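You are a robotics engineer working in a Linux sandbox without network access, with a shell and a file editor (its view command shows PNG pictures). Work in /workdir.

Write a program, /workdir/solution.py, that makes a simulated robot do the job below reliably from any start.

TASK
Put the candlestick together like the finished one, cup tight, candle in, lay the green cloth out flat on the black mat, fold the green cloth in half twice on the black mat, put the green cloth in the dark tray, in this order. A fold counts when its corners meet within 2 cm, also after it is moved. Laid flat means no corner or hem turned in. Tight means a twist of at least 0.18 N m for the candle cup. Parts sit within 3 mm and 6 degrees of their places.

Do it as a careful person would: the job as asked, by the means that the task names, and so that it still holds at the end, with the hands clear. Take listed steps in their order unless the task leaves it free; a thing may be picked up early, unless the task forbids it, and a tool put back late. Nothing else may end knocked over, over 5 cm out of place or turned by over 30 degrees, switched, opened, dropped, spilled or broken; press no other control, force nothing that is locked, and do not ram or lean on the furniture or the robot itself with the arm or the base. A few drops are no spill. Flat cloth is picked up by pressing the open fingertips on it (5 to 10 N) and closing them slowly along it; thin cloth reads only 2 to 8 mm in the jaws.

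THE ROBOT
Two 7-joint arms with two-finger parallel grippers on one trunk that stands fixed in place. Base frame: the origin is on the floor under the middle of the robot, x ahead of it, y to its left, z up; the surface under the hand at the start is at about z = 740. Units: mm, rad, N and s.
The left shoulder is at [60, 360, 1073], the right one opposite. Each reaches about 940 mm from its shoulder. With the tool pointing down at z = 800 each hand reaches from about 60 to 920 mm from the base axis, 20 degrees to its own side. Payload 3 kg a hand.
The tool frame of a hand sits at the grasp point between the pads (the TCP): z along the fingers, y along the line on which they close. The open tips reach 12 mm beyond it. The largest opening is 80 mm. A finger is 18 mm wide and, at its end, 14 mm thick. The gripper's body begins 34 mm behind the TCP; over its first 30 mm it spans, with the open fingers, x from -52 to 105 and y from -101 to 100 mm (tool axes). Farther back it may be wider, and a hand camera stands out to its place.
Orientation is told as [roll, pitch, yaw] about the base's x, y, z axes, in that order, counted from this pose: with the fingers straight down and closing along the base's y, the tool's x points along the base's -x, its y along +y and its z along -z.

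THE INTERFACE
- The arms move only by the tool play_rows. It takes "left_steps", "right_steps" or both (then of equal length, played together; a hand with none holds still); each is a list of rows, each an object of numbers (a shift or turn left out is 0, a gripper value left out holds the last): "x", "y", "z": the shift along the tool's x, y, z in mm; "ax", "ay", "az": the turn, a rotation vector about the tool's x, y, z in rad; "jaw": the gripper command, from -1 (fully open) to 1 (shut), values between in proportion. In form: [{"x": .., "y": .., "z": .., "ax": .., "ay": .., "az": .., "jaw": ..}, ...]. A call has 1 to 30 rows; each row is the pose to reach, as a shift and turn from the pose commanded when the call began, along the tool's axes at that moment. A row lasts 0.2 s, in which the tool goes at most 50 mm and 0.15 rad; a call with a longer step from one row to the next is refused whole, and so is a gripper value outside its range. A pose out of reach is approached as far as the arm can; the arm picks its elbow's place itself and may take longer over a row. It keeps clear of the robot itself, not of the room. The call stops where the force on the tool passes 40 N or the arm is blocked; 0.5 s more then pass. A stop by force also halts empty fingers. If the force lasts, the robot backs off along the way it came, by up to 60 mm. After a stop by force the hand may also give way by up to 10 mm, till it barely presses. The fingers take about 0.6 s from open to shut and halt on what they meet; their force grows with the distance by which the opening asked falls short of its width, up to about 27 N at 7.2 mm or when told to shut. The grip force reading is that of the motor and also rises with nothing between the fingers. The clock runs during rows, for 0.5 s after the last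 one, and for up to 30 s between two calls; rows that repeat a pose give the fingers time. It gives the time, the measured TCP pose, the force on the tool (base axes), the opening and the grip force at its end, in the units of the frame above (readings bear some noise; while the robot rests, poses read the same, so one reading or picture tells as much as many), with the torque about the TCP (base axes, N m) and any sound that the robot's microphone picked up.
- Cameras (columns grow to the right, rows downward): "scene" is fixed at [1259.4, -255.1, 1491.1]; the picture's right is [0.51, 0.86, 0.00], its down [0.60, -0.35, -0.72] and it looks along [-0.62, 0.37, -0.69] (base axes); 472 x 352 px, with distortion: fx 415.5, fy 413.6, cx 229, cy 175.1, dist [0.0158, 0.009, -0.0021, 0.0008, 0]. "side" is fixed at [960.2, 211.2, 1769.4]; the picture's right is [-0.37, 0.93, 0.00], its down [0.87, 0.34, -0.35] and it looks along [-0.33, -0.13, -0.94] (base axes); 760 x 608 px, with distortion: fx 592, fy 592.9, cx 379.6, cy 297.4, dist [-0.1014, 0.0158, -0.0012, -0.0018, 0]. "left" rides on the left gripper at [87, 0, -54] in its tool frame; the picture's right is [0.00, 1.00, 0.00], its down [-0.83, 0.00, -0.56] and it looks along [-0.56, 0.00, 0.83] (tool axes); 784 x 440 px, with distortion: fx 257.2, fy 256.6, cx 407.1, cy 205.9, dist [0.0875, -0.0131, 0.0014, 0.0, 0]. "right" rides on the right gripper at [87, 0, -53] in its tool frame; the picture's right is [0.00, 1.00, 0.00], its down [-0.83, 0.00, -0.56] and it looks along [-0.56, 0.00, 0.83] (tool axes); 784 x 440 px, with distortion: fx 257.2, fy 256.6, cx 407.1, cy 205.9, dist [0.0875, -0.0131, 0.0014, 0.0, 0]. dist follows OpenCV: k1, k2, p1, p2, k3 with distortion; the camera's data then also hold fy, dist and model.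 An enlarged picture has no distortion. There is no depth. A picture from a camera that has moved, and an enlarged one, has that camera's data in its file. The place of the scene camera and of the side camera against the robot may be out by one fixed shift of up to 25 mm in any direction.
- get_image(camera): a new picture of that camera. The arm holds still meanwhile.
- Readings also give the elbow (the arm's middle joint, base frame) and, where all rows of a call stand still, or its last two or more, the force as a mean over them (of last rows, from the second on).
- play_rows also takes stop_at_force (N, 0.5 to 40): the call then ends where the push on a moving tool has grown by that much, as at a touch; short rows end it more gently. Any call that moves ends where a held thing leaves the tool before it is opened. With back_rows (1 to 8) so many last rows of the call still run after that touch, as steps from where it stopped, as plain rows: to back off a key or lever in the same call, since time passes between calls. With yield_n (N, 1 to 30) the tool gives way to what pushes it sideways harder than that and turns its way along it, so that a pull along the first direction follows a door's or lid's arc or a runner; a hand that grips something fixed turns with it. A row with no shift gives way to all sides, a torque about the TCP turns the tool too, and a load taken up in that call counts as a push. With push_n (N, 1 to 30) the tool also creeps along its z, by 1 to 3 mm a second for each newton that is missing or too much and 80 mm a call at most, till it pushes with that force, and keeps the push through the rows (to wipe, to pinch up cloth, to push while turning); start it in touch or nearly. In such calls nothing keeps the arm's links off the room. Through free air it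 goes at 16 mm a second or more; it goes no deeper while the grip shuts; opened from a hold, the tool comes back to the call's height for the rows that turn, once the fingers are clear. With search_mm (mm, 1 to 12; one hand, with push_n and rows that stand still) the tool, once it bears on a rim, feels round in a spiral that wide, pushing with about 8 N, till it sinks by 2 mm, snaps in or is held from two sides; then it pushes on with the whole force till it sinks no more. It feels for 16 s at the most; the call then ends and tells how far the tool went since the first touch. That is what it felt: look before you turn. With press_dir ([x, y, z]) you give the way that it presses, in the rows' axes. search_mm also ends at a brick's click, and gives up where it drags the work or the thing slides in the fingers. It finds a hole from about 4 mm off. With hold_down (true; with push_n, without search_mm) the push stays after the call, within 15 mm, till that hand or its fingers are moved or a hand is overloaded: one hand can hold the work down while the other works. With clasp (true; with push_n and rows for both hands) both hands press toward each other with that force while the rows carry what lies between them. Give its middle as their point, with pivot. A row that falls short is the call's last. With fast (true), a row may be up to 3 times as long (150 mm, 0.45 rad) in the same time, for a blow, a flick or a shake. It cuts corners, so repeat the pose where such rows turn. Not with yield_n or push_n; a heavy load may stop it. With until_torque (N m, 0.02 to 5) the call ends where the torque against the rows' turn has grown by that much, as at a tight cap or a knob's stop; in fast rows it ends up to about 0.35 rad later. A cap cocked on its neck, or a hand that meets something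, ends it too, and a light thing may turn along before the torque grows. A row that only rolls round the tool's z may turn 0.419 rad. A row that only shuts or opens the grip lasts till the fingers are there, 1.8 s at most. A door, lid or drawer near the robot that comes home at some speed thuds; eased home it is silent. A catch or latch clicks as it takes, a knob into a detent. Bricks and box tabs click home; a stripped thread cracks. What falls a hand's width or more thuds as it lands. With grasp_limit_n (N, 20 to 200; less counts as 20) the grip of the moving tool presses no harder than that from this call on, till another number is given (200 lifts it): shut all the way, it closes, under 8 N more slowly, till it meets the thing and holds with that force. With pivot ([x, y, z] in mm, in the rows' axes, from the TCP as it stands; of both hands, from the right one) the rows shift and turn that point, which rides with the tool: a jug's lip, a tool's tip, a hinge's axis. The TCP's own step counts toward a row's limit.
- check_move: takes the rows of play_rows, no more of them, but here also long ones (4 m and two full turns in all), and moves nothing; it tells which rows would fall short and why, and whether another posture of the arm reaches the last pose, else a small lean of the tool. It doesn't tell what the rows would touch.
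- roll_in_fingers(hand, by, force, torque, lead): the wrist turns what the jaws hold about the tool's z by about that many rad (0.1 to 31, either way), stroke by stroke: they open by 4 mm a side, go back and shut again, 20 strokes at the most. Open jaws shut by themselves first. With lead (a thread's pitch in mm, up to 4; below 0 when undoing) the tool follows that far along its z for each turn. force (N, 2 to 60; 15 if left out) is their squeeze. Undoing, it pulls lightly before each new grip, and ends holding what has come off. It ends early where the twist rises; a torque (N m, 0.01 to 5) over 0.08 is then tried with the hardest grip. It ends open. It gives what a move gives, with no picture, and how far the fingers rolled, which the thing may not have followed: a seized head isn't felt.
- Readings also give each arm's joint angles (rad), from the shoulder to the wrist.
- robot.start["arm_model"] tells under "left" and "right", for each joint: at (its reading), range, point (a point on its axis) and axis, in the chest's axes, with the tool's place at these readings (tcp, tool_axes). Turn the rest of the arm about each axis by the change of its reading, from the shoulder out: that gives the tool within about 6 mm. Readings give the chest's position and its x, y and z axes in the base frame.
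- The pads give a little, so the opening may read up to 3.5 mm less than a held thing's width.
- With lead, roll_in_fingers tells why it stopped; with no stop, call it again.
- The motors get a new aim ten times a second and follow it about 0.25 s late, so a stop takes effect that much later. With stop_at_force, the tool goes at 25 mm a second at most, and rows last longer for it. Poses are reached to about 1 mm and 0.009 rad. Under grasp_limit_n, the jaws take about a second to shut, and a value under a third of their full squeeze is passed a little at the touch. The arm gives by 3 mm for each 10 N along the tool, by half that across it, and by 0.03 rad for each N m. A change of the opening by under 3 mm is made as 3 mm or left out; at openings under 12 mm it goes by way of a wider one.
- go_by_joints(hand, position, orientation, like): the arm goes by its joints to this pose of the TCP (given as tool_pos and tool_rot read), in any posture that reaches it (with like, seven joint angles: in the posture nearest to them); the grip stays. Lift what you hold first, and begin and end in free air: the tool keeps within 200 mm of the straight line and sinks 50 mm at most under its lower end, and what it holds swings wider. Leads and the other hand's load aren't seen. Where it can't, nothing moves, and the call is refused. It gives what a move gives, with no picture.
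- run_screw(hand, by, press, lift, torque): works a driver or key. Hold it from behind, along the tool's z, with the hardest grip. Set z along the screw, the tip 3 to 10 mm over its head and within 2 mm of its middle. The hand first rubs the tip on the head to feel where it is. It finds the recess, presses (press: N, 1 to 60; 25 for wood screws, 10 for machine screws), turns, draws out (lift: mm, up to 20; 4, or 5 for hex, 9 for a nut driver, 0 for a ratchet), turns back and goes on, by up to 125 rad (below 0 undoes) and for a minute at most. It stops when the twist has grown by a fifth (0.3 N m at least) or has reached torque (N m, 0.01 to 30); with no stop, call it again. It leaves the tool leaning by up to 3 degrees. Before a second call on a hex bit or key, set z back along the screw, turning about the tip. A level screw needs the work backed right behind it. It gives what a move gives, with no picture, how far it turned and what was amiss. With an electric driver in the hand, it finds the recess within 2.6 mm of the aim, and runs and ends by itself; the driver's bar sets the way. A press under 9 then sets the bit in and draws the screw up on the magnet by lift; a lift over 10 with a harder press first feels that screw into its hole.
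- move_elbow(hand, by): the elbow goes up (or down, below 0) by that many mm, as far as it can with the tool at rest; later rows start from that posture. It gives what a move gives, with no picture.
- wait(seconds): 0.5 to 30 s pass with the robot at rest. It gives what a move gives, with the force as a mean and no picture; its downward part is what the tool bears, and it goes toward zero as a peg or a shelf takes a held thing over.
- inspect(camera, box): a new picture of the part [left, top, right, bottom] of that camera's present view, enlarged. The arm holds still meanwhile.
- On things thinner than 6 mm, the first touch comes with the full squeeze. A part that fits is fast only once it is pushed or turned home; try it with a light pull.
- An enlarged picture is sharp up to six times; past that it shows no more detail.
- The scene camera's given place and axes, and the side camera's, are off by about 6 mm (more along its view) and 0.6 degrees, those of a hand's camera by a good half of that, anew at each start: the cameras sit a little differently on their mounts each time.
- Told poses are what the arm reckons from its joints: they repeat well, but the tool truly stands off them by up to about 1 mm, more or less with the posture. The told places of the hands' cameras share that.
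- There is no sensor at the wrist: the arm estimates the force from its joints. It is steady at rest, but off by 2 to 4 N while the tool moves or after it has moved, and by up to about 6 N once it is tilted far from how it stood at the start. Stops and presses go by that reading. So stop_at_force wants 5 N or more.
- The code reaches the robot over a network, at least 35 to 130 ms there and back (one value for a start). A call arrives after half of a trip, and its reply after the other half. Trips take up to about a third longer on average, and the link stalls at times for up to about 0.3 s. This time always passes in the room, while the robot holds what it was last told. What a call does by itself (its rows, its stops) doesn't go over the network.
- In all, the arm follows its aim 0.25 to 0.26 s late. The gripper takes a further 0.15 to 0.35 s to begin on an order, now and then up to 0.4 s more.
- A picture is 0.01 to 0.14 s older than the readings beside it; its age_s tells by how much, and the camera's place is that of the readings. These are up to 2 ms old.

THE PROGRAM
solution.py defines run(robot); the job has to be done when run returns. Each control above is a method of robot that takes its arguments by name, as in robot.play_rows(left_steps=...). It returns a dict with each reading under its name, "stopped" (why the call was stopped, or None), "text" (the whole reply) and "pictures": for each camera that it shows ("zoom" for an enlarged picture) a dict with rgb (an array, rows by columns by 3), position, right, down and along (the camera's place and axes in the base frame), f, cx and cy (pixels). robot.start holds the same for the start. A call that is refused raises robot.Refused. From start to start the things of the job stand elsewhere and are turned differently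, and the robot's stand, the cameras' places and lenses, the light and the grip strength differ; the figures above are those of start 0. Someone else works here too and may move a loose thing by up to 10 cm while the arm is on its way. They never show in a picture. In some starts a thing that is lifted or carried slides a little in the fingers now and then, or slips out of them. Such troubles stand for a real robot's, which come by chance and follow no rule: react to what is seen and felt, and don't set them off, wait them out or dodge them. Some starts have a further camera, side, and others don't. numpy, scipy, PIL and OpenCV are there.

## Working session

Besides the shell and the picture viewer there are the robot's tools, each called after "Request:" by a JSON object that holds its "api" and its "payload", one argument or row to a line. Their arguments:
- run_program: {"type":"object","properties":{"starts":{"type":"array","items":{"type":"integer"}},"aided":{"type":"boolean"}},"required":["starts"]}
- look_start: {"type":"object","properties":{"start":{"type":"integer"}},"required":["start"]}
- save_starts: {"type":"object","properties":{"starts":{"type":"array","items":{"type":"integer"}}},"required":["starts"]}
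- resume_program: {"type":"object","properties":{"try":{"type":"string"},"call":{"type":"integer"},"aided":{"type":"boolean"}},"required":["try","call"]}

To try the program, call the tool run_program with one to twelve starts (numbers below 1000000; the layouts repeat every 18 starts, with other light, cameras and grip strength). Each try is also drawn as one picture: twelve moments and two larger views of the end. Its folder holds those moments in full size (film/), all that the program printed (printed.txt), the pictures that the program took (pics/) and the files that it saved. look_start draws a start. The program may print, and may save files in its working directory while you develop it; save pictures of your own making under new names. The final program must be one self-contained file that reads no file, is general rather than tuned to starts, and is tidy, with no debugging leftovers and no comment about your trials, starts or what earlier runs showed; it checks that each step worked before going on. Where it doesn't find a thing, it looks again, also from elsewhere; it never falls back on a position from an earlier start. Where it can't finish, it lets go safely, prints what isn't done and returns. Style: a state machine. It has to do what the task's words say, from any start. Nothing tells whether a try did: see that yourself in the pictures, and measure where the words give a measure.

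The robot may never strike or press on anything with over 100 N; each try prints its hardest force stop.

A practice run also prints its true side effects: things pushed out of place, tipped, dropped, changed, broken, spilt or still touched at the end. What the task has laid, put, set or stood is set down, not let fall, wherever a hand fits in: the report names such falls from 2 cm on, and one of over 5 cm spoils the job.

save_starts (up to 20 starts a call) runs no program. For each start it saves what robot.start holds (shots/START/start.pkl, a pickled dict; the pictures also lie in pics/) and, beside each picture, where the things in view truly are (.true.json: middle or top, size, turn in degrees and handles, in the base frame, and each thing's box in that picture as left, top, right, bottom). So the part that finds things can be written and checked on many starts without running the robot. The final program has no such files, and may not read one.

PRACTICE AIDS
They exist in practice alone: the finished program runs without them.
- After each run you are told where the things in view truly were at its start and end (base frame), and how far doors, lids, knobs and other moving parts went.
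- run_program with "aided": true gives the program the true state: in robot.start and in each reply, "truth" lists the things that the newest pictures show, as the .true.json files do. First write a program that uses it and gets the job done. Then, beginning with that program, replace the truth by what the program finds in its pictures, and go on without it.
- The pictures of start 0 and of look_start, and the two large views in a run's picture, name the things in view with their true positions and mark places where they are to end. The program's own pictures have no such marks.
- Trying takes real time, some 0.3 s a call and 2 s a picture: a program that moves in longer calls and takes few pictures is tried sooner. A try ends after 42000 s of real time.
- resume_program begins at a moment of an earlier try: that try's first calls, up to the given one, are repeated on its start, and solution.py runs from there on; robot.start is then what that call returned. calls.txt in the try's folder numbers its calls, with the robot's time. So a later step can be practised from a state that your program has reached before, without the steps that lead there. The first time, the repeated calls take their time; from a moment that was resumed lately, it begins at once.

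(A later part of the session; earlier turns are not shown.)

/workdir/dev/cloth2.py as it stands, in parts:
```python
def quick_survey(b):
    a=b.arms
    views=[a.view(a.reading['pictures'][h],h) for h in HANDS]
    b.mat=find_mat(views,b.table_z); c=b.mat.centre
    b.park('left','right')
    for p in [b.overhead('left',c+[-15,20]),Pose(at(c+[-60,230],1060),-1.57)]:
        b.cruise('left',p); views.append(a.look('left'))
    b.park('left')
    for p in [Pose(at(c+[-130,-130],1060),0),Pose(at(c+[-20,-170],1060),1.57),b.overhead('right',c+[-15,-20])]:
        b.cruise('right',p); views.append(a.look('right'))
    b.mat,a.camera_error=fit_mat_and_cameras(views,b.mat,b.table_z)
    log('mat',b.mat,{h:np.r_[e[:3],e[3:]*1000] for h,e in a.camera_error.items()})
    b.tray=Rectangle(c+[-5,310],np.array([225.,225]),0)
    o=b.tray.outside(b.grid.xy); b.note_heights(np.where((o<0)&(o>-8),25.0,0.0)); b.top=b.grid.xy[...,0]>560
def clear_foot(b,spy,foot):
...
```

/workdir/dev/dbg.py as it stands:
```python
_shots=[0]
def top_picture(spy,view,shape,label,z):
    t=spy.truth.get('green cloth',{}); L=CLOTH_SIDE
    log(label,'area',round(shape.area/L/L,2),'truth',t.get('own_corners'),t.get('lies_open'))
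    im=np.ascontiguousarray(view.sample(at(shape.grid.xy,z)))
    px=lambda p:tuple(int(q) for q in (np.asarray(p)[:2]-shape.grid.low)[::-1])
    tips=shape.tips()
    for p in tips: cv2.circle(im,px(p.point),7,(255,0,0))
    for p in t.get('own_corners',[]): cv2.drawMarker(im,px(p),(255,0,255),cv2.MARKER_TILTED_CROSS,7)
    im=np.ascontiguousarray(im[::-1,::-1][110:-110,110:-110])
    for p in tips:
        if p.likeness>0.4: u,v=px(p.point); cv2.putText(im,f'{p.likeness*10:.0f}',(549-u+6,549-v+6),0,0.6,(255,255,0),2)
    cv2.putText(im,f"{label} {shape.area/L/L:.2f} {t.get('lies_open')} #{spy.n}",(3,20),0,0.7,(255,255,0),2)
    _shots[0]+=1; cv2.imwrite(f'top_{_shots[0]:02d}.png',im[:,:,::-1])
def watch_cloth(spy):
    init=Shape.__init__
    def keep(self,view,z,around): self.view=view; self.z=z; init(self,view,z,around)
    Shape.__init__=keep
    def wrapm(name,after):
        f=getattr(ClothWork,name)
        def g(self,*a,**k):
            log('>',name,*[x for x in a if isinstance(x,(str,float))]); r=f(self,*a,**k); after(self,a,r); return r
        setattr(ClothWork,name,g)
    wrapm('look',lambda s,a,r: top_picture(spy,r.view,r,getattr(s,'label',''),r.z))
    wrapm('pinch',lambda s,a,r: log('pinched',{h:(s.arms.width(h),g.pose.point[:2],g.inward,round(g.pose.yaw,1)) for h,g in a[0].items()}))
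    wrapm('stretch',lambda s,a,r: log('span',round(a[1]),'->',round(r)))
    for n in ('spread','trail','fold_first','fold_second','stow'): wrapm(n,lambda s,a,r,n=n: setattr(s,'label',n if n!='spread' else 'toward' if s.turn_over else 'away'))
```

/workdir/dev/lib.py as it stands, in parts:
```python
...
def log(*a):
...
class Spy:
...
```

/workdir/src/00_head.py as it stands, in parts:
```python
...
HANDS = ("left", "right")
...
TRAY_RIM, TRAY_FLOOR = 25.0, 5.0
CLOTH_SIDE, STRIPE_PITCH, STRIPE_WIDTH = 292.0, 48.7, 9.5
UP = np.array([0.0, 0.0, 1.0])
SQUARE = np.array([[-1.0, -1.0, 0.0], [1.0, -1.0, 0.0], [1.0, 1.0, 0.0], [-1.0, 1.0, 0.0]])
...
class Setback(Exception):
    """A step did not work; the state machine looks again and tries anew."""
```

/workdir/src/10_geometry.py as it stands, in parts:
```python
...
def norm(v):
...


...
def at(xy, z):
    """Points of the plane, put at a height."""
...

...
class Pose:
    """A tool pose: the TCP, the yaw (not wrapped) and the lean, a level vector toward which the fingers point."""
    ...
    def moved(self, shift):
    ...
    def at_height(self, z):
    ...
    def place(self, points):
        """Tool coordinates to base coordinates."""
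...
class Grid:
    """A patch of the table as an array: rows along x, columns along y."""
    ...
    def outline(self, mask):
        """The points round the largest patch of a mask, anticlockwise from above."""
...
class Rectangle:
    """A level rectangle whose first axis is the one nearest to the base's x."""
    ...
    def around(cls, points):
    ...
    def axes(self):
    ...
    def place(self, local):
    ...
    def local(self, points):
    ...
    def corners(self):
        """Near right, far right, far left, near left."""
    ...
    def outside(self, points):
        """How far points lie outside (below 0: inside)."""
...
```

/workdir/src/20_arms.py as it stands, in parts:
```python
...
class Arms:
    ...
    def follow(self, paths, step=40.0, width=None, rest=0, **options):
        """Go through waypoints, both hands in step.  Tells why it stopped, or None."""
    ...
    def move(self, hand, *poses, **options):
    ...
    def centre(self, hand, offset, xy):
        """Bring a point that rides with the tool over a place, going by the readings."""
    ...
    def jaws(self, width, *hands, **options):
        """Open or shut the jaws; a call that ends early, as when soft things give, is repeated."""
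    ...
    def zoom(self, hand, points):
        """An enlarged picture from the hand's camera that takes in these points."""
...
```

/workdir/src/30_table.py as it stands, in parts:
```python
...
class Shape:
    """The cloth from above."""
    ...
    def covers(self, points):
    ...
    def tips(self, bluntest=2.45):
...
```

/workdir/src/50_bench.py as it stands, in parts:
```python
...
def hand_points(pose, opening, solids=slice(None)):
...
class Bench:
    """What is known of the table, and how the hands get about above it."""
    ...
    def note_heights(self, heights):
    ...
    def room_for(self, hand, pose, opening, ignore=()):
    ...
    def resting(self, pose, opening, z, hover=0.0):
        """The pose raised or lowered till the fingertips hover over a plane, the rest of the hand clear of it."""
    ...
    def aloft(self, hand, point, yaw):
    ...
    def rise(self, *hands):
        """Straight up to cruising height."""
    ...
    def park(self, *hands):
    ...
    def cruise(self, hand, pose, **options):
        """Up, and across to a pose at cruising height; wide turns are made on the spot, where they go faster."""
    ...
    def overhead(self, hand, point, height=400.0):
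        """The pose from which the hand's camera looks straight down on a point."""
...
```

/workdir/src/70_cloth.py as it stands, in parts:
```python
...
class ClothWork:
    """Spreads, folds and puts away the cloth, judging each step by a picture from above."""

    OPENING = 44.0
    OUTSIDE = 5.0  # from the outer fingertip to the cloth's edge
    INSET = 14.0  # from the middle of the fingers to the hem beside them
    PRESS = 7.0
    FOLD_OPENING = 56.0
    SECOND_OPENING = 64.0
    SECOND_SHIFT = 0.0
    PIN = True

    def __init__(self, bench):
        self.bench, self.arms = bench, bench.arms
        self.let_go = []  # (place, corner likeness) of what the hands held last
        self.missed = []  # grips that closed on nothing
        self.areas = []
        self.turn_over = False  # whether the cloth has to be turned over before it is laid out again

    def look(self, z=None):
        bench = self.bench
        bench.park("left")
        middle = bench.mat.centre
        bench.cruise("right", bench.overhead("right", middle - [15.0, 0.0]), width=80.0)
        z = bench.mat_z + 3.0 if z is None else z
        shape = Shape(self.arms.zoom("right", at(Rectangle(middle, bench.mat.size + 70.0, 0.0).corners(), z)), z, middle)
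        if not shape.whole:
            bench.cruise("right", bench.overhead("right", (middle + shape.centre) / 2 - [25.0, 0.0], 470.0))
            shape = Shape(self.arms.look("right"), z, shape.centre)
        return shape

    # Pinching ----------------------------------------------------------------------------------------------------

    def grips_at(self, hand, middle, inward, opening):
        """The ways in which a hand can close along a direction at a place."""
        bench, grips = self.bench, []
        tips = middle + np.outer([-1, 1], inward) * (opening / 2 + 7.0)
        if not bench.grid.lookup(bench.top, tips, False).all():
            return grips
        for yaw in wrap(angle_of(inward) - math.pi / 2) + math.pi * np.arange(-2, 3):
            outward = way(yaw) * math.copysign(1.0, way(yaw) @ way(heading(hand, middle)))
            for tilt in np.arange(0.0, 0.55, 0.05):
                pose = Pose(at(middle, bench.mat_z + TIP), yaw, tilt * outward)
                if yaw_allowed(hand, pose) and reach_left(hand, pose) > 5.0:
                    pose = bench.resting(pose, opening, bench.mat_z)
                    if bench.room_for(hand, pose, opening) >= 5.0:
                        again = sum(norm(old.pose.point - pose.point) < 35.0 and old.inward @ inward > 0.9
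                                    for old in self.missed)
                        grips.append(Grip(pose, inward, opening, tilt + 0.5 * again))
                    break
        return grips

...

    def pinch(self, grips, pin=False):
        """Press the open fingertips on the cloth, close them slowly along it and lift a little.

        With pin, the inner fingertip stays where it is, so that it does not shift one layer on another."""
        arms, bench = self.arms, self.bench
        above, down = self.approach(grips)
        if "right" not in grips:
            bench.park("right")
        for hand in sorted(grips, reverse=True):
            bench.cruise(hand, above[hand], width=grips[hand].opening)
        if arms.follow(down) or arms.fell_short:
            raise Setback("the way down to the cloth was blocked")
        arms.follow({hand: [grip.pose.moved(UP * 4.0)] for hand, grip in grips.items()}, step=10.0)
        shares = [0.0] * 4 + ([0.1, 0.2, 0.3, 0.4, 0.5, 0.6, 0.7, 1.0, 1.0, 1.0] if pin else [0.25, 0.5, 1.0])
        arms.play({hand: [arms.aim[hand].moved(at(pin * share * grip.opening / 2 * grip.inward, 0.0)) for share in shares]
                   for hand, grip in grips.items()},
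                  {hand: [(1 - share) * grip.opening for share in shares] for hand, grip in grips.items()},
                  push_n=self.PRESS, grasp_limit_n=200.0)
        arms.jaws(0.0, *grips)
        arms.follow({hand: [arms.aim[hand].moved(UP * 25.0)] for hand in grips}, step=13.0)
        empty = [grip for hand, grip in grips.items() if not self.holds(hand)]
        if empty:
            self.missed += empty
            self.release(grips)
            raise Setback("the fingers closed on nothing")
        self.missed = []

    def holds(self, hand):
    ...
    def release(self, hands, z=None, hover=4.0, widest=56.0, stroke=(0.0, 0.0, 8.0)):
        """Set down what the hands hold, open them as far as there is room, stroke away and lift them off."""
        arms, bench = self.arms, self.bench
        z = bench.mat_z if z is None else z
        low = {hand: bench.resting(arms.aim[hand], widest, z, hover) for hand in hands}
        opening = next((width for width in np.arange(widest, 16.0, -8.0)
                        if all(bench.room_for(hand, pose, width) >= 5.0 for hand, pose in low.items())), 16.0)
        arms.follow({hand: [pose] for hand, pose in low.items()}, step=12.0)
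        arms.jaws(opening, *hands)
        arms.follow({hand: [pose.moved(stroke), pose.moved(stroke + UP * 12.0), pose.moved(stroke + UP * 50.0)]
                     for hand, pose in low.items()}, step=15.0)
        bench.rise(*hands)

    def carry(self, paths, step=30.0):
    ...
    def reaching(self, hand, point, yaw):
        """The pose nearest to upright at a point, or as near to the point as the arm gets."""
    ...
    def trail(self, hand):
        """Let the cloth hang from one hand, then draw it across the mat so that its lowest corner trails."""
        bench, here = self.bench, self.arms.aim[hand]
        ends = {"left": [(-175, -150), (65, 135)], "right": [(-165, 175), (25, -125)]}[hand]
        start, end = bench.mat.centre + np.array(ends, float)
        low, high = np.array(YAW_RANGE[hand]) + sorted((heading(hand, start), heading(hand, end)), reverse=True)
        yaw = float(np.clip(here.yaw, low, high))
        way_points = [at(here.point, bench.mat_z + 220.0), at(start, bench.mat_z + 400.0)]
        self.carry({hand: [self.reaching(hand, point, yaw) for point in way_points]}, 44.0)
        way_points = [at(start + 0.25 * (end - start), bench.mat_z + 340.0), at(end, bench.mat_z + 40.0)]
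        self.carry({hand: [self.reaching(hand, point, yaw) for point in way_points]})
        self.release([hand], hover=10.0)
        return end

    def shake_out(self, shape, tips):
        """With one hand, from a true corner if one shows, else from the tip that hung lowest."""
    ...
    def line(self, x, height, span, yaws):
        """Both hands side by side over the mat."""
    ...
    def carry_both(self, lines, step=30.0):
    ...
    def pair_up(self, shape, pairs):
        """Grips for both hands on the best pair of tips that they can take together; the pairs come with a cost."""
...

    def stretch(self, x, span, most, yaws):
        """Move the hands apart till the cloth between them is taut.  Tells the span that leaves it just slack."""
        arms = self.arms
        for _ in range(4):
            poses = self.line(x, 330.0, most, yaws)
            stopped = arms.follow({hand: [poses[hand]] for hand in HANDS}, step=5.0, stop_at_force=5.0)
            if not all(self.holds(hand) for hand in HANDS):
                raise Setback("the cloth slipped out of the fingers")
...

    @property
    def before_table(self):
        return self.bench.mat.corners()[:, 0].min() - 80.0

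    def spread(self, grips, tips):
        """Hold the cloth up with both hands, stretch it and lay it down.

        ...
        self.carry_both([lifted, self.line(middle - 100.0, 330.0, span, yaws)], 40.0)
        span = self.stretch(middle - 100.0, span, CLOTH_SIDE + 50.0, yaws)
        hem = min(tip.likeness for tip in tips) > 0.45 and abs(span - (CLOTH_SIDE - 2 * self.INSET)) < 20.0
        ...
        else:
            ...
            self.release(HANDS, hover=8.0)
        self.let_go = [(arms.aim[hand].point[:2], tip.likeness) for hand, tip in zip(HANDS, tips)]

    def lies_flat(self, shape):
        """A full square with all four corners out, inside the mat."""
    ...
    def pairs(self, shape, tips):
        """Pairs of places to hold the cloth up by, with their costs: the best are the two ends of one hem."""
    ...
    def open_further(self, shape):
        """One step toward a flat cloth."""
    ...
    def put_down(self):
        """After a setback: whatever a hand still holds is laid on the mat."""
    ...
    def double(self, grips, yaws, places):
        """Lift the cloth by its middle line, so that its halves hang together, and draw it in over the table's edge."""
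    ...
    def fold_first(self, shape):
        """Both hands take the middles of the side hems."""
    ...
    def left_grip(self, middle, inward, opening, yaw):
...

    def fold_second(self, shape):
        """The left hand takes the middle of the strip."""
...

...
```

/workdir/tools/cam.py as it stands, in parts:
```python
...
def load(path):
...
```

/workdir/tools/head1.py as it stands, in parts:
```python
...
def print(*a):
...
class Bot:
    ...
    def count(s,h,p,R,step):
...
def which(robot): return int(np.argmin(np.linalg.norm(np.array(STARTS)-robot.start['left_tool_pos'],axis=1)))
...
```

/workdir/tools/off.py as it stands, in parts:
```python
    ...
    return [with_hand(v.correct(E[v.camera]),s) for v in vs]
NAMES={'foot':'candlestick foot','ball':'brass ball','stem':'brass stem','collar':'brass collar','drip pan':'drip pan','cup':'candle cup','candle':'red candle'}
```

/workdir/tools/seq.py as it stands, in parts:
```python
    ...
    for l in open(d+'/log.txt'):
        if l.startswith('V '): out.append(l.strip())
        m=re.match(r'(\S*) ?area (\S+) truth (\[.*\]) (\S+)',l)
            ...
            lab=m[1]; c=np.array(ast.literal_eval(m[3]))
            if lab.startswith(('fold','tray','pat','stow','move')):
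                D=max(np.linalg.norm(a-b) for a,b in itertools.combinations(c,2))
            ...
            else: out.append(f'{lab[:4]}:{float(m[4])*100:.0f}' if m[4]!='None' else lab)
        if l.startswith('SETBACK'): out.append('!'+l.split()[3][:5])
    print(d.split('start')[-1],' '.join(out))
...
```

View /workdir/view/a.png

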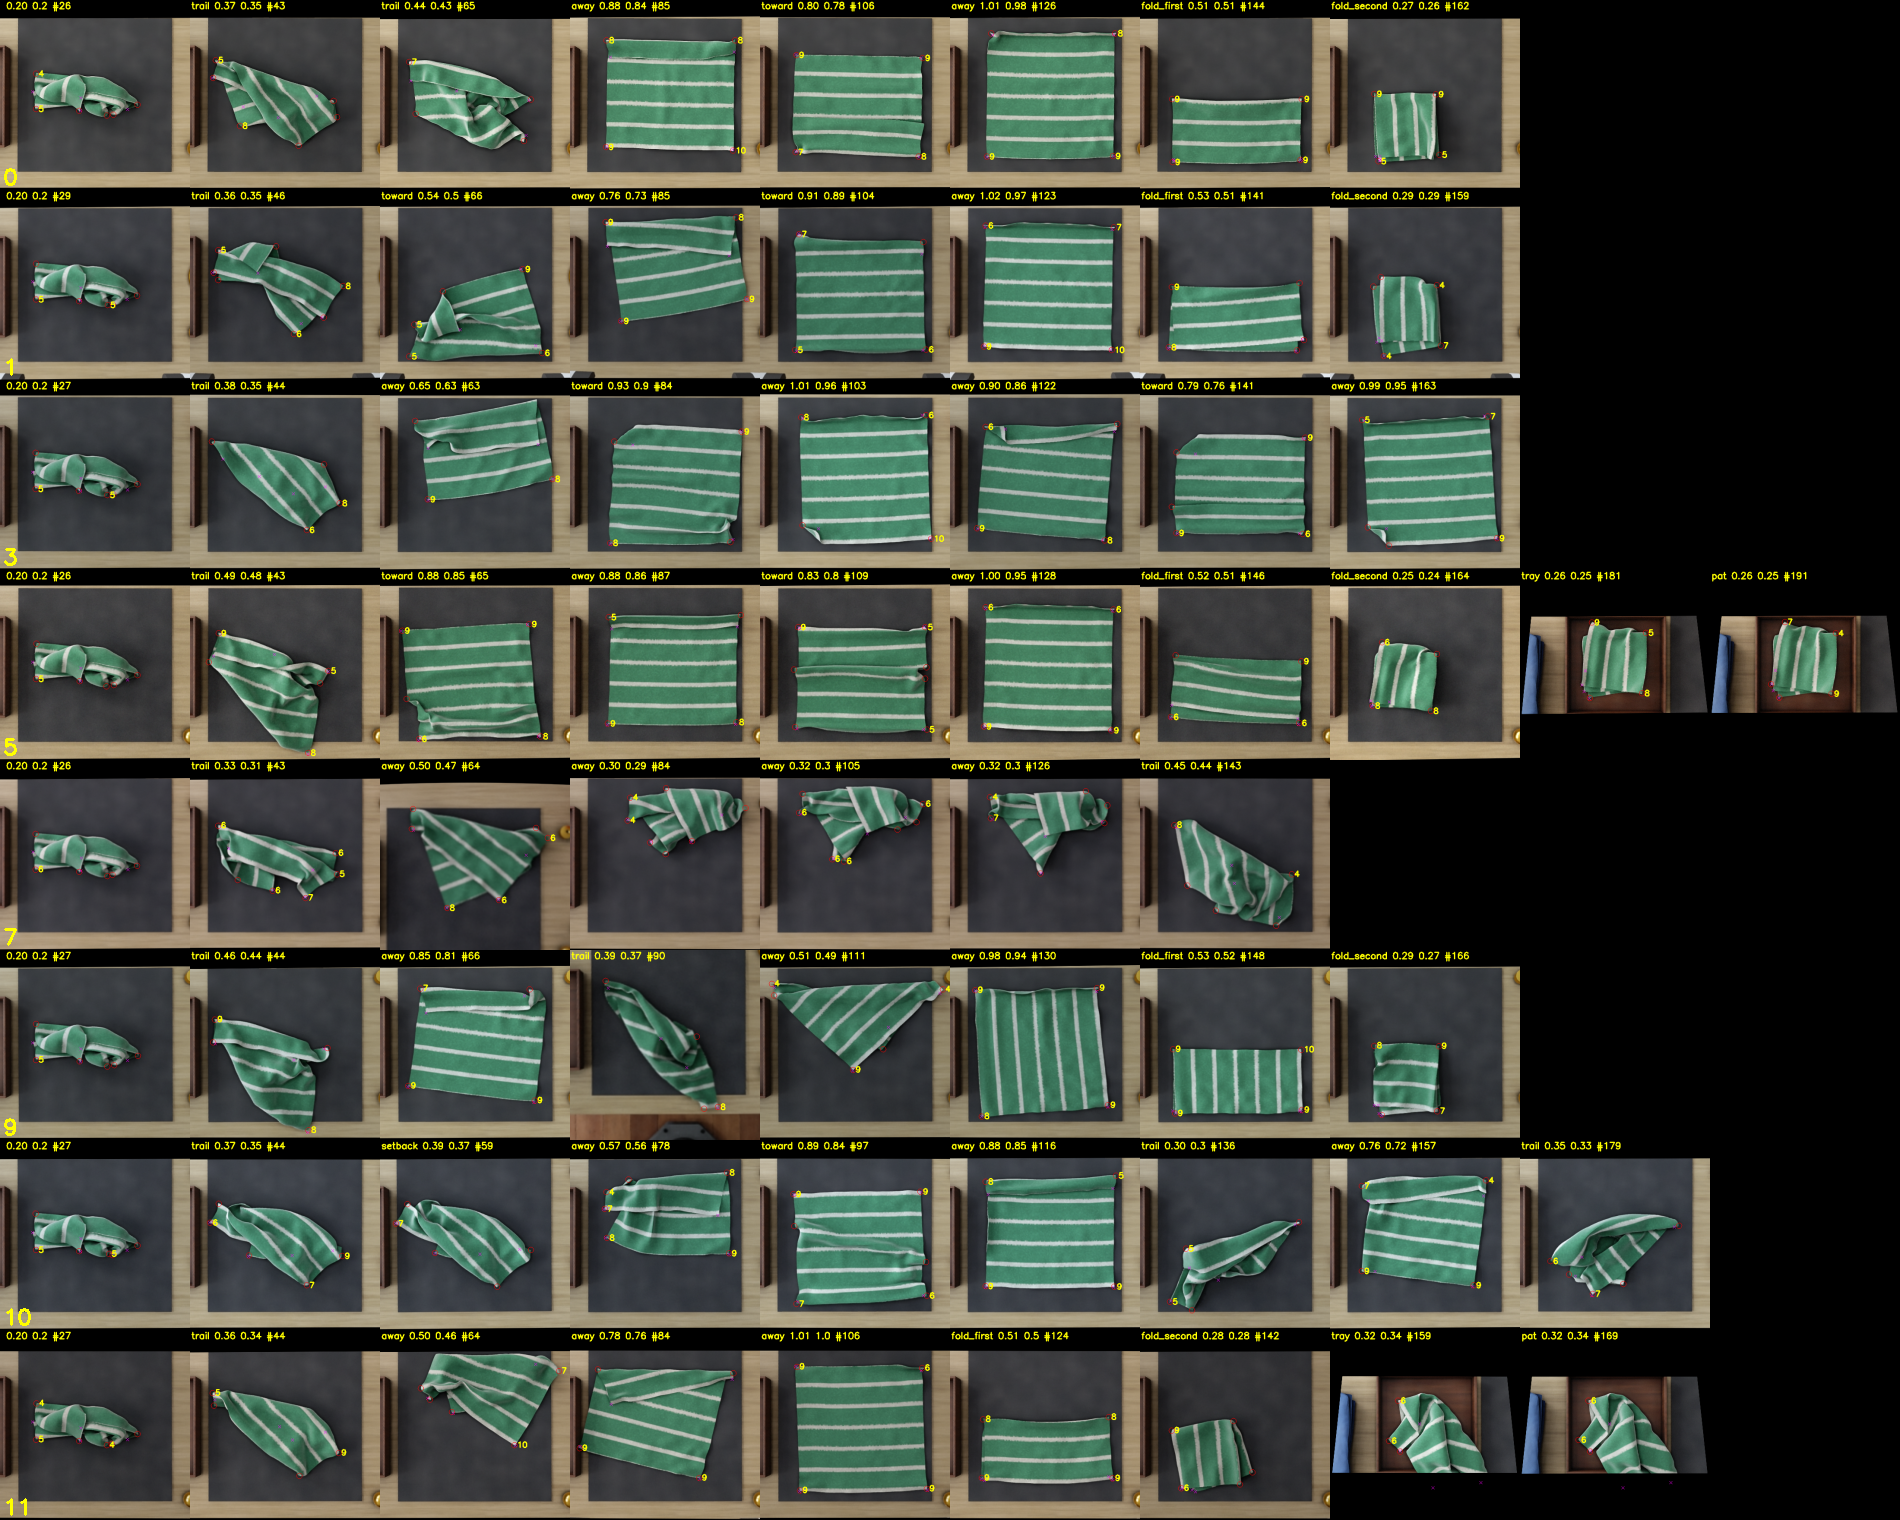

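```bash
cd /workdir; cp src/70_cloth.py /tmp/70_cloth_012.py; python - <<'EOF'
import re
p='/workdir/src/70_cloth.py'; s=open(p).read()
def rep(a,b,cnt=1):
    global s
    assert s.count(a)>=1,a
    s=s.replace(a,b,cnt)
def between(a,b,new):
    global s
    i=s.index(a); j=s.index(b,i) if b else len(s)
    s=s[:i]+new+s[j:]
between("    FOLD_OPENING = 56.0","    def __init__",'''    TUCK = 48.0  # a pinch at an edge takes up this much of the cloth
    FOLD_OPENING = 50.0
    SECOND_OPENING = 52.0
    STOW_OPENING = 54.0
    SIDEWAYS = True
    PIN = False
    REGRIP = False

''')
between("    def look(self","    # Pinching",'''    def look(self, hand="right", middle=None, size=430.0):
        """The cloth from above, enlarged if it lies where it is expected."""
        bench = self.bench
        middle = bench.mat.centre if middle is None else middle
        z = bench.mat_z + 4.0
        bench.park(*(other for other in HANDS if other != hand))
        bench.cruise(hand, bench.overhead(hand, middle - [15.0, 0.0]), width=80.0)
        shape = Shape(self.arms.zoom(hand, at(middle, z) + size / 2 * SQUARE), z, middle)
        if not shape.whole:
            bench.cruise(hand, bench.overhead(hand, (middle + shape.centre) / 2 - [25.0, 0.0], 470.0))
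            shape = Shape(self.arms.look(hand), z, shape.centre)
        return shape

''')
rep("if bench.room_for(hand, pose, opening) >= 5.0:\n                        again","if all(bench.room_for(hand, pose, width) >= 5.0 for width in (opening, opening / 2, 0.0)):\n                        again")
rep("def pinch(self, grips, pin=False):","def pinch(self, grips, pin=False, press=PRESS):")
rep("push_n=self.PRESS, grasp","push_n=press, grasp")
between("        arms.follow({hand: [pose.moved(stroke)","        bench.rise(*hands)",'''        ends = {hand: self.reaching(hand, pose.point + stroke, pose.yaw) for hand, pose in low.items()}
        ends = {hand: end.at_height(max(end.point[2], bench.resting(end, opening, z, hover).point[2]))
                for hand, end in ends.items()}
        arms.follow({hand: [end, end.moved(UP * 12.0), end.moved(UP * 50.0)] for hand, end in ends.items()}, step=15.0)
''')
rep("(65, 135)]","(65, 105)]")
between("    def stretch(","    @property\n    def before_table",'''    def stretch(self, x, most, yaws):
        """Move the hands apart till the cloth between them is taut.  Tells the span that leaves it just slack."""
        arms = self.arms

        def span():
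            return arms.pose("left").point[1] - arms.pose("right").point[1]

        before = span()
        for _ in range(2):
            stopped = arms.follow({hand: [pose] for hand, pose in self.line(x, 330.0, most, yaws).items()},
                                  step=5.0, stop_at_force=5.0)
            if not all(self.holds(hand) for hand in HANDS):
                raise Setback("the cloth slipped out of the fingers")
            if not stopped or span() > min(before + 8.0, CLOTH_SIDE - 2 * self.INSET - 10.0):
                break
        return span() - 6.0 * bool(stopped)

''')
between("        span = self.stretch(","        self.let_go = [(arms.aim",'''        span = self.stretch(middle - 100.0, CLOTH_SIDE + 50.0, yaws)
        hem = min(tip.likeness for tip in tips) > 0.45 and abs(span - (CLOTH_SIDE - 2 * self.INSET)) < 20.0
        self.turn_over = hem and not self.turn_over
        near = bench.mat.corners()[[0, 3], 0].max() + 14.0
        if self.turn_over:
            end = near + self.TUCK
            self.carry_both([self.line(end + 295.0, 290.0, span, yaws)], 30.0)
            stops = ((265, 245), (205, 205), (50, 62), (0, 24))
            self.carry_both([self.line(end + x, height, span, yaws) for x, height in stops], 35.0)
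            self.release(HANDS, widest=40.0, hover=5.0, stroke=(-45.0, 0.0, 2.0))
        else:
            end = near + CLOTH_SIDE - self.TUCK
            self.carry_both([self.line(out, 330.0, span, yaws)], 30.0)
            stops = ((out, 120), (out + 90, 80), (end - 40, 40), (end, 26))
            self.carry_both([self.line(x, height, span, yaws) for x, height in stops], 35.0)
            self.release(HANDS, widest=32.0, hover=6.0, stroke=(45.0, 0.0, 2.0))
''')
between("    def fold_second(",None,'''    def draw(self, yaw, stops, step):
        """Carry the cloth with the left hand along the line that leads into the tray: stops by way and height."""
        tray = self.bench.tray
        self.carry({"left": [self.reaching("left", at(tray.place([0.0, along]), self.bench.mat_z + height), yaw)
                             for along, height in stops]}, step)

    def lay_sideways(self, yaw, length):
        """Lay what hangs from the left hand on the mat, trailing from the side that is toward the tray."""
        bench, tray = self.bench, self.bench.tray
        end = tray.local(bench.mat.centre)[1] + 125.0
        self.draw(yaw, [(end - 280.0, length + 50.0)], 25.0)
        self.draw(yaw, [(end - 250.0, length + 18.0), (end - 160.0, length - 17.0), (end - 30.0, 32.0), (end, 24.0)], 20.0)
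        self.ridge = self.arms.aim["left"]
        self.release(["left"], hover=8.0, widest=32.0, stroke=at((0.0 if self.REGRIP else 42.0) * tray.axes[1], 0.0))

    def fold_second(self, shape):
        """The left hand takes the middle of the strip."""
        bench = self.bench
        strip = Rectangle.around(shape.outline)
        grip = self.left_grip(strip.centre, strip.axes[1], self.SECOND_OPENING, -math.pi if self.SIDEWAYS else 0.0)
        if not self.SIDEWAYS:
            return self.double({"left": grip}, {"left": grip.pose.yaw - strip.yaw - math.pi / 2}, {"left": self.bench.mat.centre[1] + 40.0})
        self.pinch({"left": grip}, press=9.0)
        self.carry({"left": [grip.pose.at_height(bench.mat_z + 175.0)]}, 25.0)
        self.lay_sideways(grip.pose.yaw - strip.yaw + bench.tray.yaw, CLOTH_SIDE / 2 - self.TUCK / 2)

    def take_packet(self, shape, side):
        """Pinch the packet at the middle of one side.  Tells the yaw that has this side toward the tray."""
        packet = Rectangle.around(shape.outline)
        inward, opening = -packet.axes[side], self.STOW_OPENING
        edge = next(d for d in range(400) if not shape.covers(packet.centre - d * inward))
        grip = self.left_grip(packet.centre + (opening / 2 - edge - self.OUTSIDE) * inward, inward, opening,
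                              -math.pi if side else -math.pi / 2)
        self.pinch({"left": grip}, pin=self.PIN, press=9.0)
        return grip.pose.yaw + self.bench.tray.yaw - packet.yaw + (0.0 if side else math.pi / 2)

    def regrip(self):
        arms, bench = self.arms, self.bench
        pose = bench.resting(self.ridge, 40.0, bench.mat_z, 7.0)
        bench.cruise("left", bench.aloft("left", pose.point, pose.yaw), width=44.0)
        arms.move("left", pose.moved(UP * 40.0))
        arms.move("left", pose, step=12.0)
        arms.jaws(0.0, "left")
        arms.move("left", pose.moved(UP * 15.0))
        if not self.holds("left"):
            self.release(["left"])
            raise Setback("the fingers closed on nothing")
        return pose.yaw

    def stow(self, shape):
        """The left hand takes the packet by its last fold and draws it over the rim into the tray."""
        bench, tray = self.bench, self.bench.tray
        yaw = self.regrip() if self.REGRIP else self.take_packet(shape, int(self.SIDEWAYS))
        rim, length = -tray.size[1] / 2, CLOTH_SIDE / 2 - self.TUCK / (2 if self.REGRIP else 1)
        end = rim + 30.0 + length
        if self.SIDEWAYS:
            self.draw(yaw, [(rim - 25.0, 68.0), (rim + 45.0, 68.0), (end - 20.0, 45.0), (end, 32.0)], 15.0)
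        else:
            here = self.arms.aim["left"]
            self.carry({"left": [here.moved([-20.0, 0.0, 0.0]).at_height(bench.mat_z + 165.0)]}, 25.0)
            self.draw(yaw, [(rim - 40.0, 165.0)], 25.0)
            self.draw(yaw, [(rim - 40.0, length + 16.0), (rim + 30.0, length + 5.0), (end - 25.0, 50.0), (end, 32.0)], 15.0)
        self.release(["left"], z=bench.table_z + TRAY_FLOOR, hover=8.0, widest=24.0, stroke=at(34.0 * tray.axes[1], 0.0))

    def fetch(self, shape):
        yaw = self.take_packet(shape, 1)
        self.carry({"left": [self.arms.aim["left"].moved([0.0, -20.0, 0.0]).at_height(self.bench.mat_z + 165.0)]}, 25.0)
        self.lay_sideways(yaw, CLOTH_SIDE / 2 - self.TUCK)
''')
open(p,'w').write(s)
EOF
cat > dev/cloth3.py <<'EOF'
def true_D(spy):
    c=np.array(spy.truth['green cloth']['own_corners']); return max(norm(a-b) for a,b in itertools.combinations(c,2))
def run(robot):
    k=which(robot); spy=Spy(robot); b=Bench(spy); watch_cloth(spy); w=ClothWork(b)
    try:
        quick_survey(b); b.cruise('right',Pose((700,b.mat.centre[1]-260,1060),0.3)); b.arms.look('right')
        clear_foot(b,spy,np.array(spy.truth['candlestick foot']['centre'][:2]))
        stage=0; cycle=0; trips=0; n=0
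        while _time.time()-_T0<BUDGET+500*(stage>0):
            try:
                if stage==0:
                    s=w.look(); n+=1
                    if w.lies_flat(s) or (n>7 and s.area>0.95*CLOTH_SIDE**2):
                        v=(k+cycle)%4; cycle+=1; trips=0; n=0
                        w.SIDEWAYS=v<3; w.PIN=v==1; w.REGRIP=v==2; w.SECOND_OPENING=[50.,55.][(k//4+cycle)%2]
                        log('V',['drag','pin','regrip','edge'][v],w.SECOND_OPENING)
                        w.fold_first(s); stage=1
                    else: w.open_further(s)
                elif stage==1:
                    s=w.look('left',b.mat.centre+[-60,0],360.); r=Rectangle.around(s.outline)
                    if r.size[0]>185 or r.size[1]>325: stage=0; continue
                    w.fold_second(s); stage=2
                elif stage==2:
                    s=w.look('left',b.mat.centre+[-30,50],300.)
                    if true_D(spy)>45: stage=0; continue
                    w.stow(s); stage=3
                else:
                    s=w.look('left',b.tray.centre,260.); trips+=1
                    if true_D(spy)<32 and trips<3:
                        w.SIDEWAYS=True; w.REGRIP=False; w.PIN=(k+trips)%2==0; log('V','again pin' if w.PIN else 'again drag'); w.fetch(s); stage=2
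                    else:
                        w.let_go=[]; w.areas=[]; w.shake_out(s,s.tips()); stage=0
            except Setback as e:
                log('SETBACK',e); w.label='setback'; w.put_down()
                if stage==3 or 'nothing' not in str(e): stage=0
                w.REGRIP=False
    except Exception:
        log(_tb.format_exc()); print(_tb.format_exc()[-200:])
BUDGET=4200
EOF
python - <<'EOF'
p='/workdir/dev/dbg.py'; s=open(p).read()
s=s.replace("log('span',round(a[1]),'->',round(r))","log('span',round(r))").replace("('spread','trail','fold_first','fold_second','stow')","('spread','trail','fold_first','fold_second','stow','fetch')")
s=s.replace("log(label,'area',round(shape.area/L/L,2),'truth',t.get('own_corners'),t.get('lies_open'))","log(label,'area',round(shape.area/L/L,2),'truth',t.get('own_corners'),t.get('lies_open')); r=Rectangle.around(shape.outline); log('RECT',_shots[0]+1,spy.n,r.centre,r.size,round(r.yaw,2),round(shape.area/r.size.prod(),3),'top',t.get('top_z'))")
s=s.replace("wrapm('look',lambda s,a,r: top_picture(spy,r.view,r,getattr(s,'label',''),r.z))","wrapm('look',lambda s,a,r: (top_picture(spy,r.view,r,getattr(s,'label',''),r.z),setattr(s,'label','again')))")
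s=s.replace("b.tray=Rectangle(c+[-5,310],np.array([225.,225]),0)","b.tray=Rectangle(c+[-5,310],np.array([225.,225]),0); b.arms.look('left')")
open(p,'w').write(s)
p='/workdir/tools/seq.py'; s=open(p).read()
s=s.replace("('fold','tray','pat','stow','move')","('fold','tray','pat','stow','move','fetch')").replace("if l.startswith('V '): out.append(l.strip())","if l.startswith('V '): out.append('|'); packs.append(l.strip())")
s=s.replace("        if l.startswith('SETBACK')","        if l.startswith('RECT') and packs and lab.startswith(('fold','stow','fetch')): packs[-1]+=' '+' '.join(l.split()[1:2])+'#'+l.split('] [')[1].replace(']','')[:40].rstrip()\n        if l.startswith('SETBACK')")
open(p,'w').write(s)
EOF
grep -n "tray" shots/*/pics/*side*.true.json | head -0; python - <<'EOF'
import json,glob
for k in range(18):
    for f in sorted(glob.glob(f'/workdir/shots/{k}/pics/*scene*.true.json')):
        d=json.load(open(f)); d=d if isinstance(d,list) else d.get('things')
        print(k,[(t['name'][-4:],t['top'][:2],t['yaw']) for t in d if t['name'] in('dark tray','black mat')],end=' ')
EOF
cat tools/off.py | head -50; cat tools/fake2.py | head -30
```

```text
0 [(' mat', [760.0, 90.0], -90.0), ('tray', [755.0, 400.0], -90.0)] 1 [(' mat', [760.0, 90.0], -90.0), ('tray', [755.0, 400.0], -90.0)] # offline helpers: exec the modules
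import glob,pickle,json,sys,os
import numpy as np,cv2
sys.path.insert(0,'/workdir/tools')
from truth import things
for f in sorted(glob.glob('/workdir/src/*.py')): exec(compile(open(f).read(),f,'exec'))
np.set_printoptions(suppress=True,precision=2,linewidth=200)
def start(s): return pickle.load(open(f'/workdir/shots/{s}/start.pkl','rb'))
def loadview(path,camera=None):
    c=json.load(open(path.replace('.png','.json'))); c['rgb']=cv2.imread(path)[:,:,::-1]
    return View(c,camera or os.path.basename(path)[4:-4])
def show(a): return np.ascontiguousarray(a[::-1,::-1])
def tile(ims,cols,path='/workdir/view/a.png',labels=None):
    ims=[np.ascontiguousarray(np.dstack([i]*3) if i.ndim==2 else i).astype(np.uint8) for i in ims]
    H=max(i.shape[0] for i in ims); W=max(i.shape[1] for i in ims)
    ims=[np.pad(i,((0,H-i.shape[0]),(0,W-i.shape[1]),(0,0))) for i in ims]
    for i,l in zip(ims,labels or []): cv2.putText(i,str(l),(3,13),0,0.42,(255,255,0),1)
    ims+=[ims[0]*0]*(-len(ims)%cols)
    cv2.imwrite(path,np.vstack([np.hstack(ims[i:i+cols]) for i in range(0,len(ims),cols)])[:,:,::-1])
import re
def cam_errors(run):
    l=[x for x in open(f'/workdir/runs/{run}/log.txt') if x.startswith('mat')][0]
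    e=re.findall(r"'(left|right)': array\(\[([^\]]*)\]",l) or re.findall(r"'(left|right)': \(\[([^\]]*)\]",l)
    return {h:np.array([float(x) for x in v.split(',')])*[1,1,1,1e-3,1e-3,1e-3] for h,v in e}
def cloth_views(run):
    E=cam_errors(run); out=[]
    zs=[f for f in sorted(glob.glob(f'/workdir/runs/{run}/pics/*zoom.png')) if json.load(open(f.replace('.png','.json')))['position'][2]<1300]
    ls=[x for x in open(f'/workdir/runs/{run}/log.txt') if ' area ' in x]
    for f,l in zip(zs,ls):
        out.append((l.split()[0],loadview(f,'right').correct(E['right']),np.array(eval(l[l.index('[['):l.index(']]')+2])),float(l.split()[-1])))
    return out
def with_hand(v,s,width=80):
    st=start(s%18); h=v.camera; v0=View(st['pictures'][h],h)
    ax=Rotation.from_euler('xyz',st[h+'_tool_rot']).as_matrix()@FINGERS_DOWN
    A=v.told_axes@v0.told_axes.T@ax; p=v.told_position-A@(ax.T@(v0.told_position-st[h+'_tool_pos']))
    v.tool=Pose.from_axes(p,A,0.0)
    for pts in hand_skin(width)[:3]: v.paint(v.hidden,p+pts@A.T)
    m=2*int(v.focal[0]/60)+1; v.hidden=cv2.dilate(v.hidden,np.ones((m,m),np.uint8)); return v
def survey7(s):
    E=cam_errors(f'007_start{s}')
    fs=sorted(glob.glob(f'/workdir/runs/007_start{s}/pics/0[0-3]?_right.png'))[1:]+sorted(glob.glob(f'/workdir/runs/007_start{s}/pics/0[0-3]?_left.png'))[1:]
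    vs=[loadview(f) for f in fs]
    return [with_hand(v.correct(E[v.camera]),s) for v in vs]
NAMES={'foot':'candlestick foot','ball':'brass ball','stem':'brass stem','collar':'brass collar','drip pan':'drip pan','cup':'candle cup','candle':'red candle'}
exec(open('/workdir/tools/fake.py').read())
class Fake2(Fake):
    def __init__(s,k,move=None):
        super().__init__(k); T={t['name']:t for t in things(k) if 'centre' in t}; s.dy=100.*(k==3)
        s.at={p:at(T[NAMES[p.name]]['centre'][:2],740.) for p in PARTS}; s.hold=None; s.rolled=0; s.worst={}; s.moveit=move
        s.boxes=[((675,875),(-462,-358),(740,762),(150,100,60)),((694,706),(-449,-371),(762,790),(150,100,60)),((767,777),(-444,-376),(762,794),(150,40,40)),((840,860),(-392,-372),(762,1010),(140,85,50)),((840,860),(-448,-428),(762,1010),(140,85,50)),((674,698),(-760,-490),(740,762),(120,60,40)),((642,868),(287,513),(740,765),(95,62,55)),((1045,1065),(-50,-30),(740,986),(200,160,30))]
        s.boxes=[(x,(y[0]+s.dy,y[1]+s.dy),z,c) for x,y,z,c in s.boxes]
        s.cam={}
        for h in HANDS:
            v=View(s.start['pictures'][h],h); A=Rotation.from_euler('xyz',s.start[h+'_tool_rot']).as_matrix()@FINGERS_DOWN
            s.cam[h]=(A.T@(v.told_position-s.start[h+'_tool_pos']),A.T@v.told_axes,v)
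        s.r['text']=''
    def support(s,p):
        b=s.at[p]; f=s.at[FOOT]
        if p is not FOOT and norm(b[:2]-f[:2])<3: return 740+CandlestickWork.SEAT[p]+(3.5*(s.rolled<19) if p is CUP else 0)
        return 740.
    def play_rows(s,**k):
        rows=k.get('right_steps'); s.r=dict(s.r); stop=None
        if rows and 'left_steps' not in k:
            P0=s.P['right']; prev=P0
            for i,r in enumerate(rows):
                P=Pose.from_axes(P0.place([r[a] for a in 'xyz']),P0.axes@Rotation.from_rotvec([r[a] for a in('ax','ay','az')]).as_matrix(),prev.yaw)
                if 'until_torque' in k:
                    s.rolled+=prev.yaw-P.yaw
                    if s.rolled>19: stop='torque'
                prev=P; low=754-P.point[2] if P.point[1]>s.dy-90 else 0
                if s.hold: s.at[s.hold]=P.place(s.off); low=s.support(s.hold)-s.at[s.hold][2]
                if low>0.01:
                    if 'stop_at_force' not in k and low>1: print('   RAM',low)
                    d=P0.axes.T@(UP*low); r=dict(r,**{a:r[a]+d[j] for j,a in enumerate('xyz')}); stop='force'Traceback (most recent call last):
  File "<stdin>", line 5, in <module>
KeyError: 'top'
```

```bash
cd /workdir; ls /tmp/t1.py && cat /tmp/t1.py | head -20; cat > tools/dry_cloth5.py <<'EOF'
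exec(open('/workdir/tools/fake.py').read())
def fake_shape(rect):
    s=Shape.__new__(Shape); s.grid=Grid(rect.centre-330,rect.centre+330,1.0); s.mask=rect.outside(s.grid.xy)<0; s.shown=np.ones_like(s.mask)
    s.outline=s.grid.outline(s.mask); s.area=float(s.mask.sum()); s.centre=rect.centre; s.stripes=s.mask&((rect.local(s.grid.xy)[...,0]+rect.size[0]/2)%48.7<9.5); return s
class F(Fake):
    def play_rows(s,**k):
        r=super().play_rows(**k)
        for h in HANDS:
            if h+'_steps' in k:
                P=s.P[h]; w=r[h+'_width']; z=hand_points(P,w)[:,2].min()-742; room=b.room_for(h,P,w)
                if V or z<-1 or room<4: print('  ',h[0],P.point.round(),round(P.yaw,2),P.lean,'w',round(w),'low',round(z),'room',round(room))
        return r
V=0
r=F(0); b=Bench(r); c=np.array([760.,90]); b.mat=Rectangle(c,np.array([360.,360]),0); b.tray=Rectangle(c+[-5,310],np.array([225.,225]),0)
o=b.tray.outside(b.grid.xy); b.note_heights(np.where((o<0)&(o>-8),25.0,0.0)); b.top=b.grid.xy[...,0]>560
w=ClothWork(b)
R=lambda x,y,a,bb,t=0.03:fake_shape(Rectangle(np.array([x,y],float),np.array([a,bb],float),t))
def home(h='right'): b.park(*[o for o in HANDS if o!=h]); b.cruise(h,b.overhead(h,c))
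V=int(sys.argv[1])
for i in range(2):
    home(); s=R(745,80,292,292); g,ch=w.pair_up(s,w.pairs(s,s.tips())); w.stretch=lambda *a:262.; t=r.t; w.spread(g,ch); print('spread',w.turn_over,r.t-t)
home(); w.fold_first(R(745,80,292,292)); print('F1')
for side,pin,re in ((1,0,0),(1,1,0),(1,0,1),(0,0,0)):
    w.SIDEWAYS,w.PIN,w.REGRIP=side,pin,re
    home('left'); w.fold_second(R(686,85,146,292)); print('F2',side)
    home('left'); w.stow(R(755,165,146,146) if side else R(686,130,146,146)); print('stow')
w.SIDEWAYS=1; home('left'); w.fetch(R(755,392,146,146)); print('fetch')
home('left'); s=R(755,392,146,146); w.shake_out(s,s.tips()); print('shake')
EOF
cd /tmp/w; timeout 300 python /workdir/tools/dry_cloth5.py 1 2>&1 | cut -c1-110 | awk 'NR<75 || /F2|stow|fetch|shake|rror|reach/'
```

```text
/tmp/t1.py
exec(open('/workdir/tools/fake.py').read())
r=Fake(0); b=Bench(r); w=ClothWork(b)
c=np.array([760.,90]); b.mat=Rectangle(c,np.array([360.,360]),0); b.tray=Rectangle(c+[-5,310],np.array([225.,225]),0)
o=b.tray.outside(b.grid.xy); b.note_heights(np.where((o<0)&(o>-8),25.0,0.0)); b.top=b.grid.xy[...,0]>560
def fake_shape(rect):
    s=Shape.__new__(Shape); s.grid=Grid(c-330,c+330,1.0); s.mask=rect.outside(s.grid.xy)<0; s.shown=np.ones_like(s.mask)
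    s.outline=s.grid.outline(s.mask); s.area=float(s.mask.sum()); s.centre=s.grid.xy[s.mask].mean(0); s.stripes=s.mask&(rect.local(s.grid.xy)[...,0]%48<9); return s
for cx in (707.,690,830):
  for f,rect in ((w.fold_second,Rectangle(np.array([cx,80.]),np.array([146.,292]),0.03)),(w.stow,Rectangle(np.array([cx,5.]),np.array([146.,146]),0.03))):
    b.park('left'); b.cruise('right',b.overhead('right',c))
    try: f(fake_shape(rect)); print(f.__name__,'ok',r.n,r.t)
    except Setback as e: print(f.__name__,e)
   l [ 530.  400. 1060.] 0.0 [0. 0.] w 80 low 306 room 30
   r [ 619. -107. 1062.] 2.74 [0.15 0.  ] w 80 low 304 room 30
   r [ 700.   90. 1057.] 3.14 [0.4 0. ] w 80 low 300 room 30
   r [ 619.  -55. 1060.] 1.6 [ 0. -0.] w 44 low 306 room 30
   l [ 612.  208. 1060.] -1.54 [0. 0.] w 44 low 306 room 30
   l [612. 208. 768.] -1.54 [0. 0.] w 44 low 14 room 30
   r [620. -55. 768.] 1.6 [ 0. -0.] w 44 low 14 room 30
   l [612. 208. 758.] -1.54 [0. 0.] w 44 low 4 room 30
   r [620. -55. 758.] 1.6 [ 0. -0.] w 44 low 4 room 30
   l [612. 208. 758.] -1.54 [0. 0.] w 2 low 4 room 30
   r [620. -55. 758.] 1.6 [ 0. -0.] w 2 low 4 room 30
   l [612. 208. 758.] -1.54 [0. 0.] w 2 low 4 room 30
   r [620. -55. 758.] 1.6 [ 0. -0.] w 2 low 4 room 30
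   l [612. 208. 783.] -1.54 [0. 0.] w 2 low 29 room 30
   r [620. -55. 783.] 1.6 [ 0. -0.] w 2 low 29 room 30
   l [ 660.  206. 1072.] -1.57 [0. 0.] w 2 low 318 room 30
   r [ 660.  -50. 1072.] 1.57 [-0.  0.] w 2 low 318 room 30
   l [ 937.  209. 1032.] -1.57 [ 0.57 -0.1 ] w 2 low 262 room 30
   r [ 937.  -53. 1032.] 1.57 [0.9  0.31] w 2 low 226 room 30
   l [642. 209. 766.] -1.57 [-0. -0.] w 2 low 12 room 30
   r [642. -53. 766.] 1.57 [ 0. -0.] w 2 low 12 room 30
   l [642. 209. 759.] -1.57 [-0. -0.] w 2 low 5 room 30
   r [642. -53. 759.] 1.57 [ 0. -0.] w 2 low 5 room 30
   l [642. 209. 759.] -1.57 [-0. -0.] w 40 low 5 room 30
   r [642. -53. 759.] 1.57 [ 0. -0.] w 40 low 5 room 30
   l [597. 209. 811.] -1.57 [-0. -0.] w 40 low 57 room 30
   r [597. -53. 811.] 1.57 [ 0. -0.] w 40 low 57 room 30
   l [ 597.  209. 1060.] -1.57 [-0. -0.] w 40 low 306 room 30
   r [ 597.  -53. 1060.] 1.57 [ 0. -0.] w 40 low 306 room 30
spread True 26.200000000000003
   l [ 530.  400. 1060.] -1.57 [-0. -0.] w 40 low 306 room 30
   r [ 701.   90. 1056.] 3.14 [ 0.4 -0. ] w 40 low 299 room 30
   r [ 620.  -56. 1060.] 1.59 [ 0. -0.] w 44 low 306 room 30
   l [ 612.  208. 1060.] -1.54 [0. 0.] w 44 low 306 room 30
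   l [612. 208. 768.] -1.54 [0. 0.] w 44 low 14 room 30
   r [620. -56. 768.] 1.59 [ 0. -0.] w 44 low 14 room 30
   l [612. 208. 758.] -1.54 [0. 0.] w 44 low 4 room 30
   r [620. -56. 758.] 1.59 [ 0. -0.] w 44 low 4 room 30
   l [612. 208. 758.] -1.54 [0. 0.] w 2 low 4 room 30
   r [620. -56. 758.] 1.59 [ 0. -0.] w 2 low 4 room 30
   l [612. 208. 758.] -1.54 [0. 0.] w 2 low 4 room 30
   r [620. -56. 758.] 1.59 [ 0. -0.] w 2 low 4 room 30
   l [612. 208. 783.] -1.54 [0. 0.] w 2 low 29 room 30
   r [620. -56. 783.] 1.59 [ 0. -0.] w 2 low 29 room 30
   l [ 660.  206. 1072.] -1.57 [0. 0.] w 2 low 318 room 30
   r [ 660.  -50. 1072.] 1.57 [0. 0.] w 2 low 318 room 30
   l [ 500.  209. 1072.] -1.57 [0. 0.] w 2 low 318 room 30
   r [ 500.  -53. 1072.] 1.57 [0. 0.] w 2 low 318 room 30
   l [838. 209. 768.] -1.57 [ 0.02 -0.  ] w 2 low 14 room 30
   r [838. -53. 768.] 1.57 [0.26 0.1 ] w 2 low 9 room 30
   l [838. 209. 761.] -1.57 [ 0.02 -0.  ] w 2 low 6 room 30
   r [838. -53. 768.] 1.57 [0.26 0.1 ] w 2 low 10 room 30
   l [838. 209. 761.] -1.57 [ 0.02 -0.  ] w 32 low 6 room 30
   r [838. -53. 768.] 1.57 [0.26 0.1 ] w 32 low 6 room 30
   l [883. 209. 818.] -1.57 [ 0.27 -0.05] w 32 low 56 room 30
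   r [883. -53. 830.] 1.57 [0.59 0.22] w 32 low 56 room 30
   l [ 877.  210. 1060.] -1.57 [ 0.27 -0.05] w 32 low 298 room 30
   r [ 883.  -53. 1060.] 1.57 [0.59 0.22] w 32 low 286 room 30
spread False 25.199999999999996
   l [ 530.  400. 1060.] -1.57 [-0.  0.] w 32 low 306 room 30
   r [ 701.   90. 1056.] 3.14 [ 0.4 -0. ] w 32 low 299 room 30
   r [ 749.  -49. 1060.] 1.6 [0. 0.] w 50 low 306 room 30
   l [ 741.  209. 1060.] -1.54 [-0.  0.] w 50 low 306 room 30
   l [741. 209. 768.] -1.54 [-0.  0.] w 50 low 14 room 30
   r [749. -49. 768.] 1.6 [0. 0.] w 50 low 14 room 30
   l [741. 209. 758.] -1.54 [-0.  0.] w 50 low 4 room 30
   r [749. -49. 758.] 1.6 [0. 0.] w 50 low 4 room 30
   l [741. 209. 758.] -1.54 [-0.  0.] w 2 low 4 room 30
   r [749. -49. 758.] 1.6 [0. 0.] w 2 low 4 room 30
   l [741. 209. 758.] -1.54 [-0.  0.] w 2 low 4 room 30
   r [749. -49. 758.] 1.6 [0. 0.] w 2 low 4 room 30
   l [741. 209. 783.] -1.54 [0. 0.] w 2 low 29 room 30
   r [749. -49. 783.] 1.6 [0. 0.] w 2 low 29 room 30
   l [741. 209. 927.] -1.54 [0. 0.] w 2 low 173 room 30
F2 1
stow
F2 1
stow
F2 1
stow
F2 0
stow
fetch
shake
```

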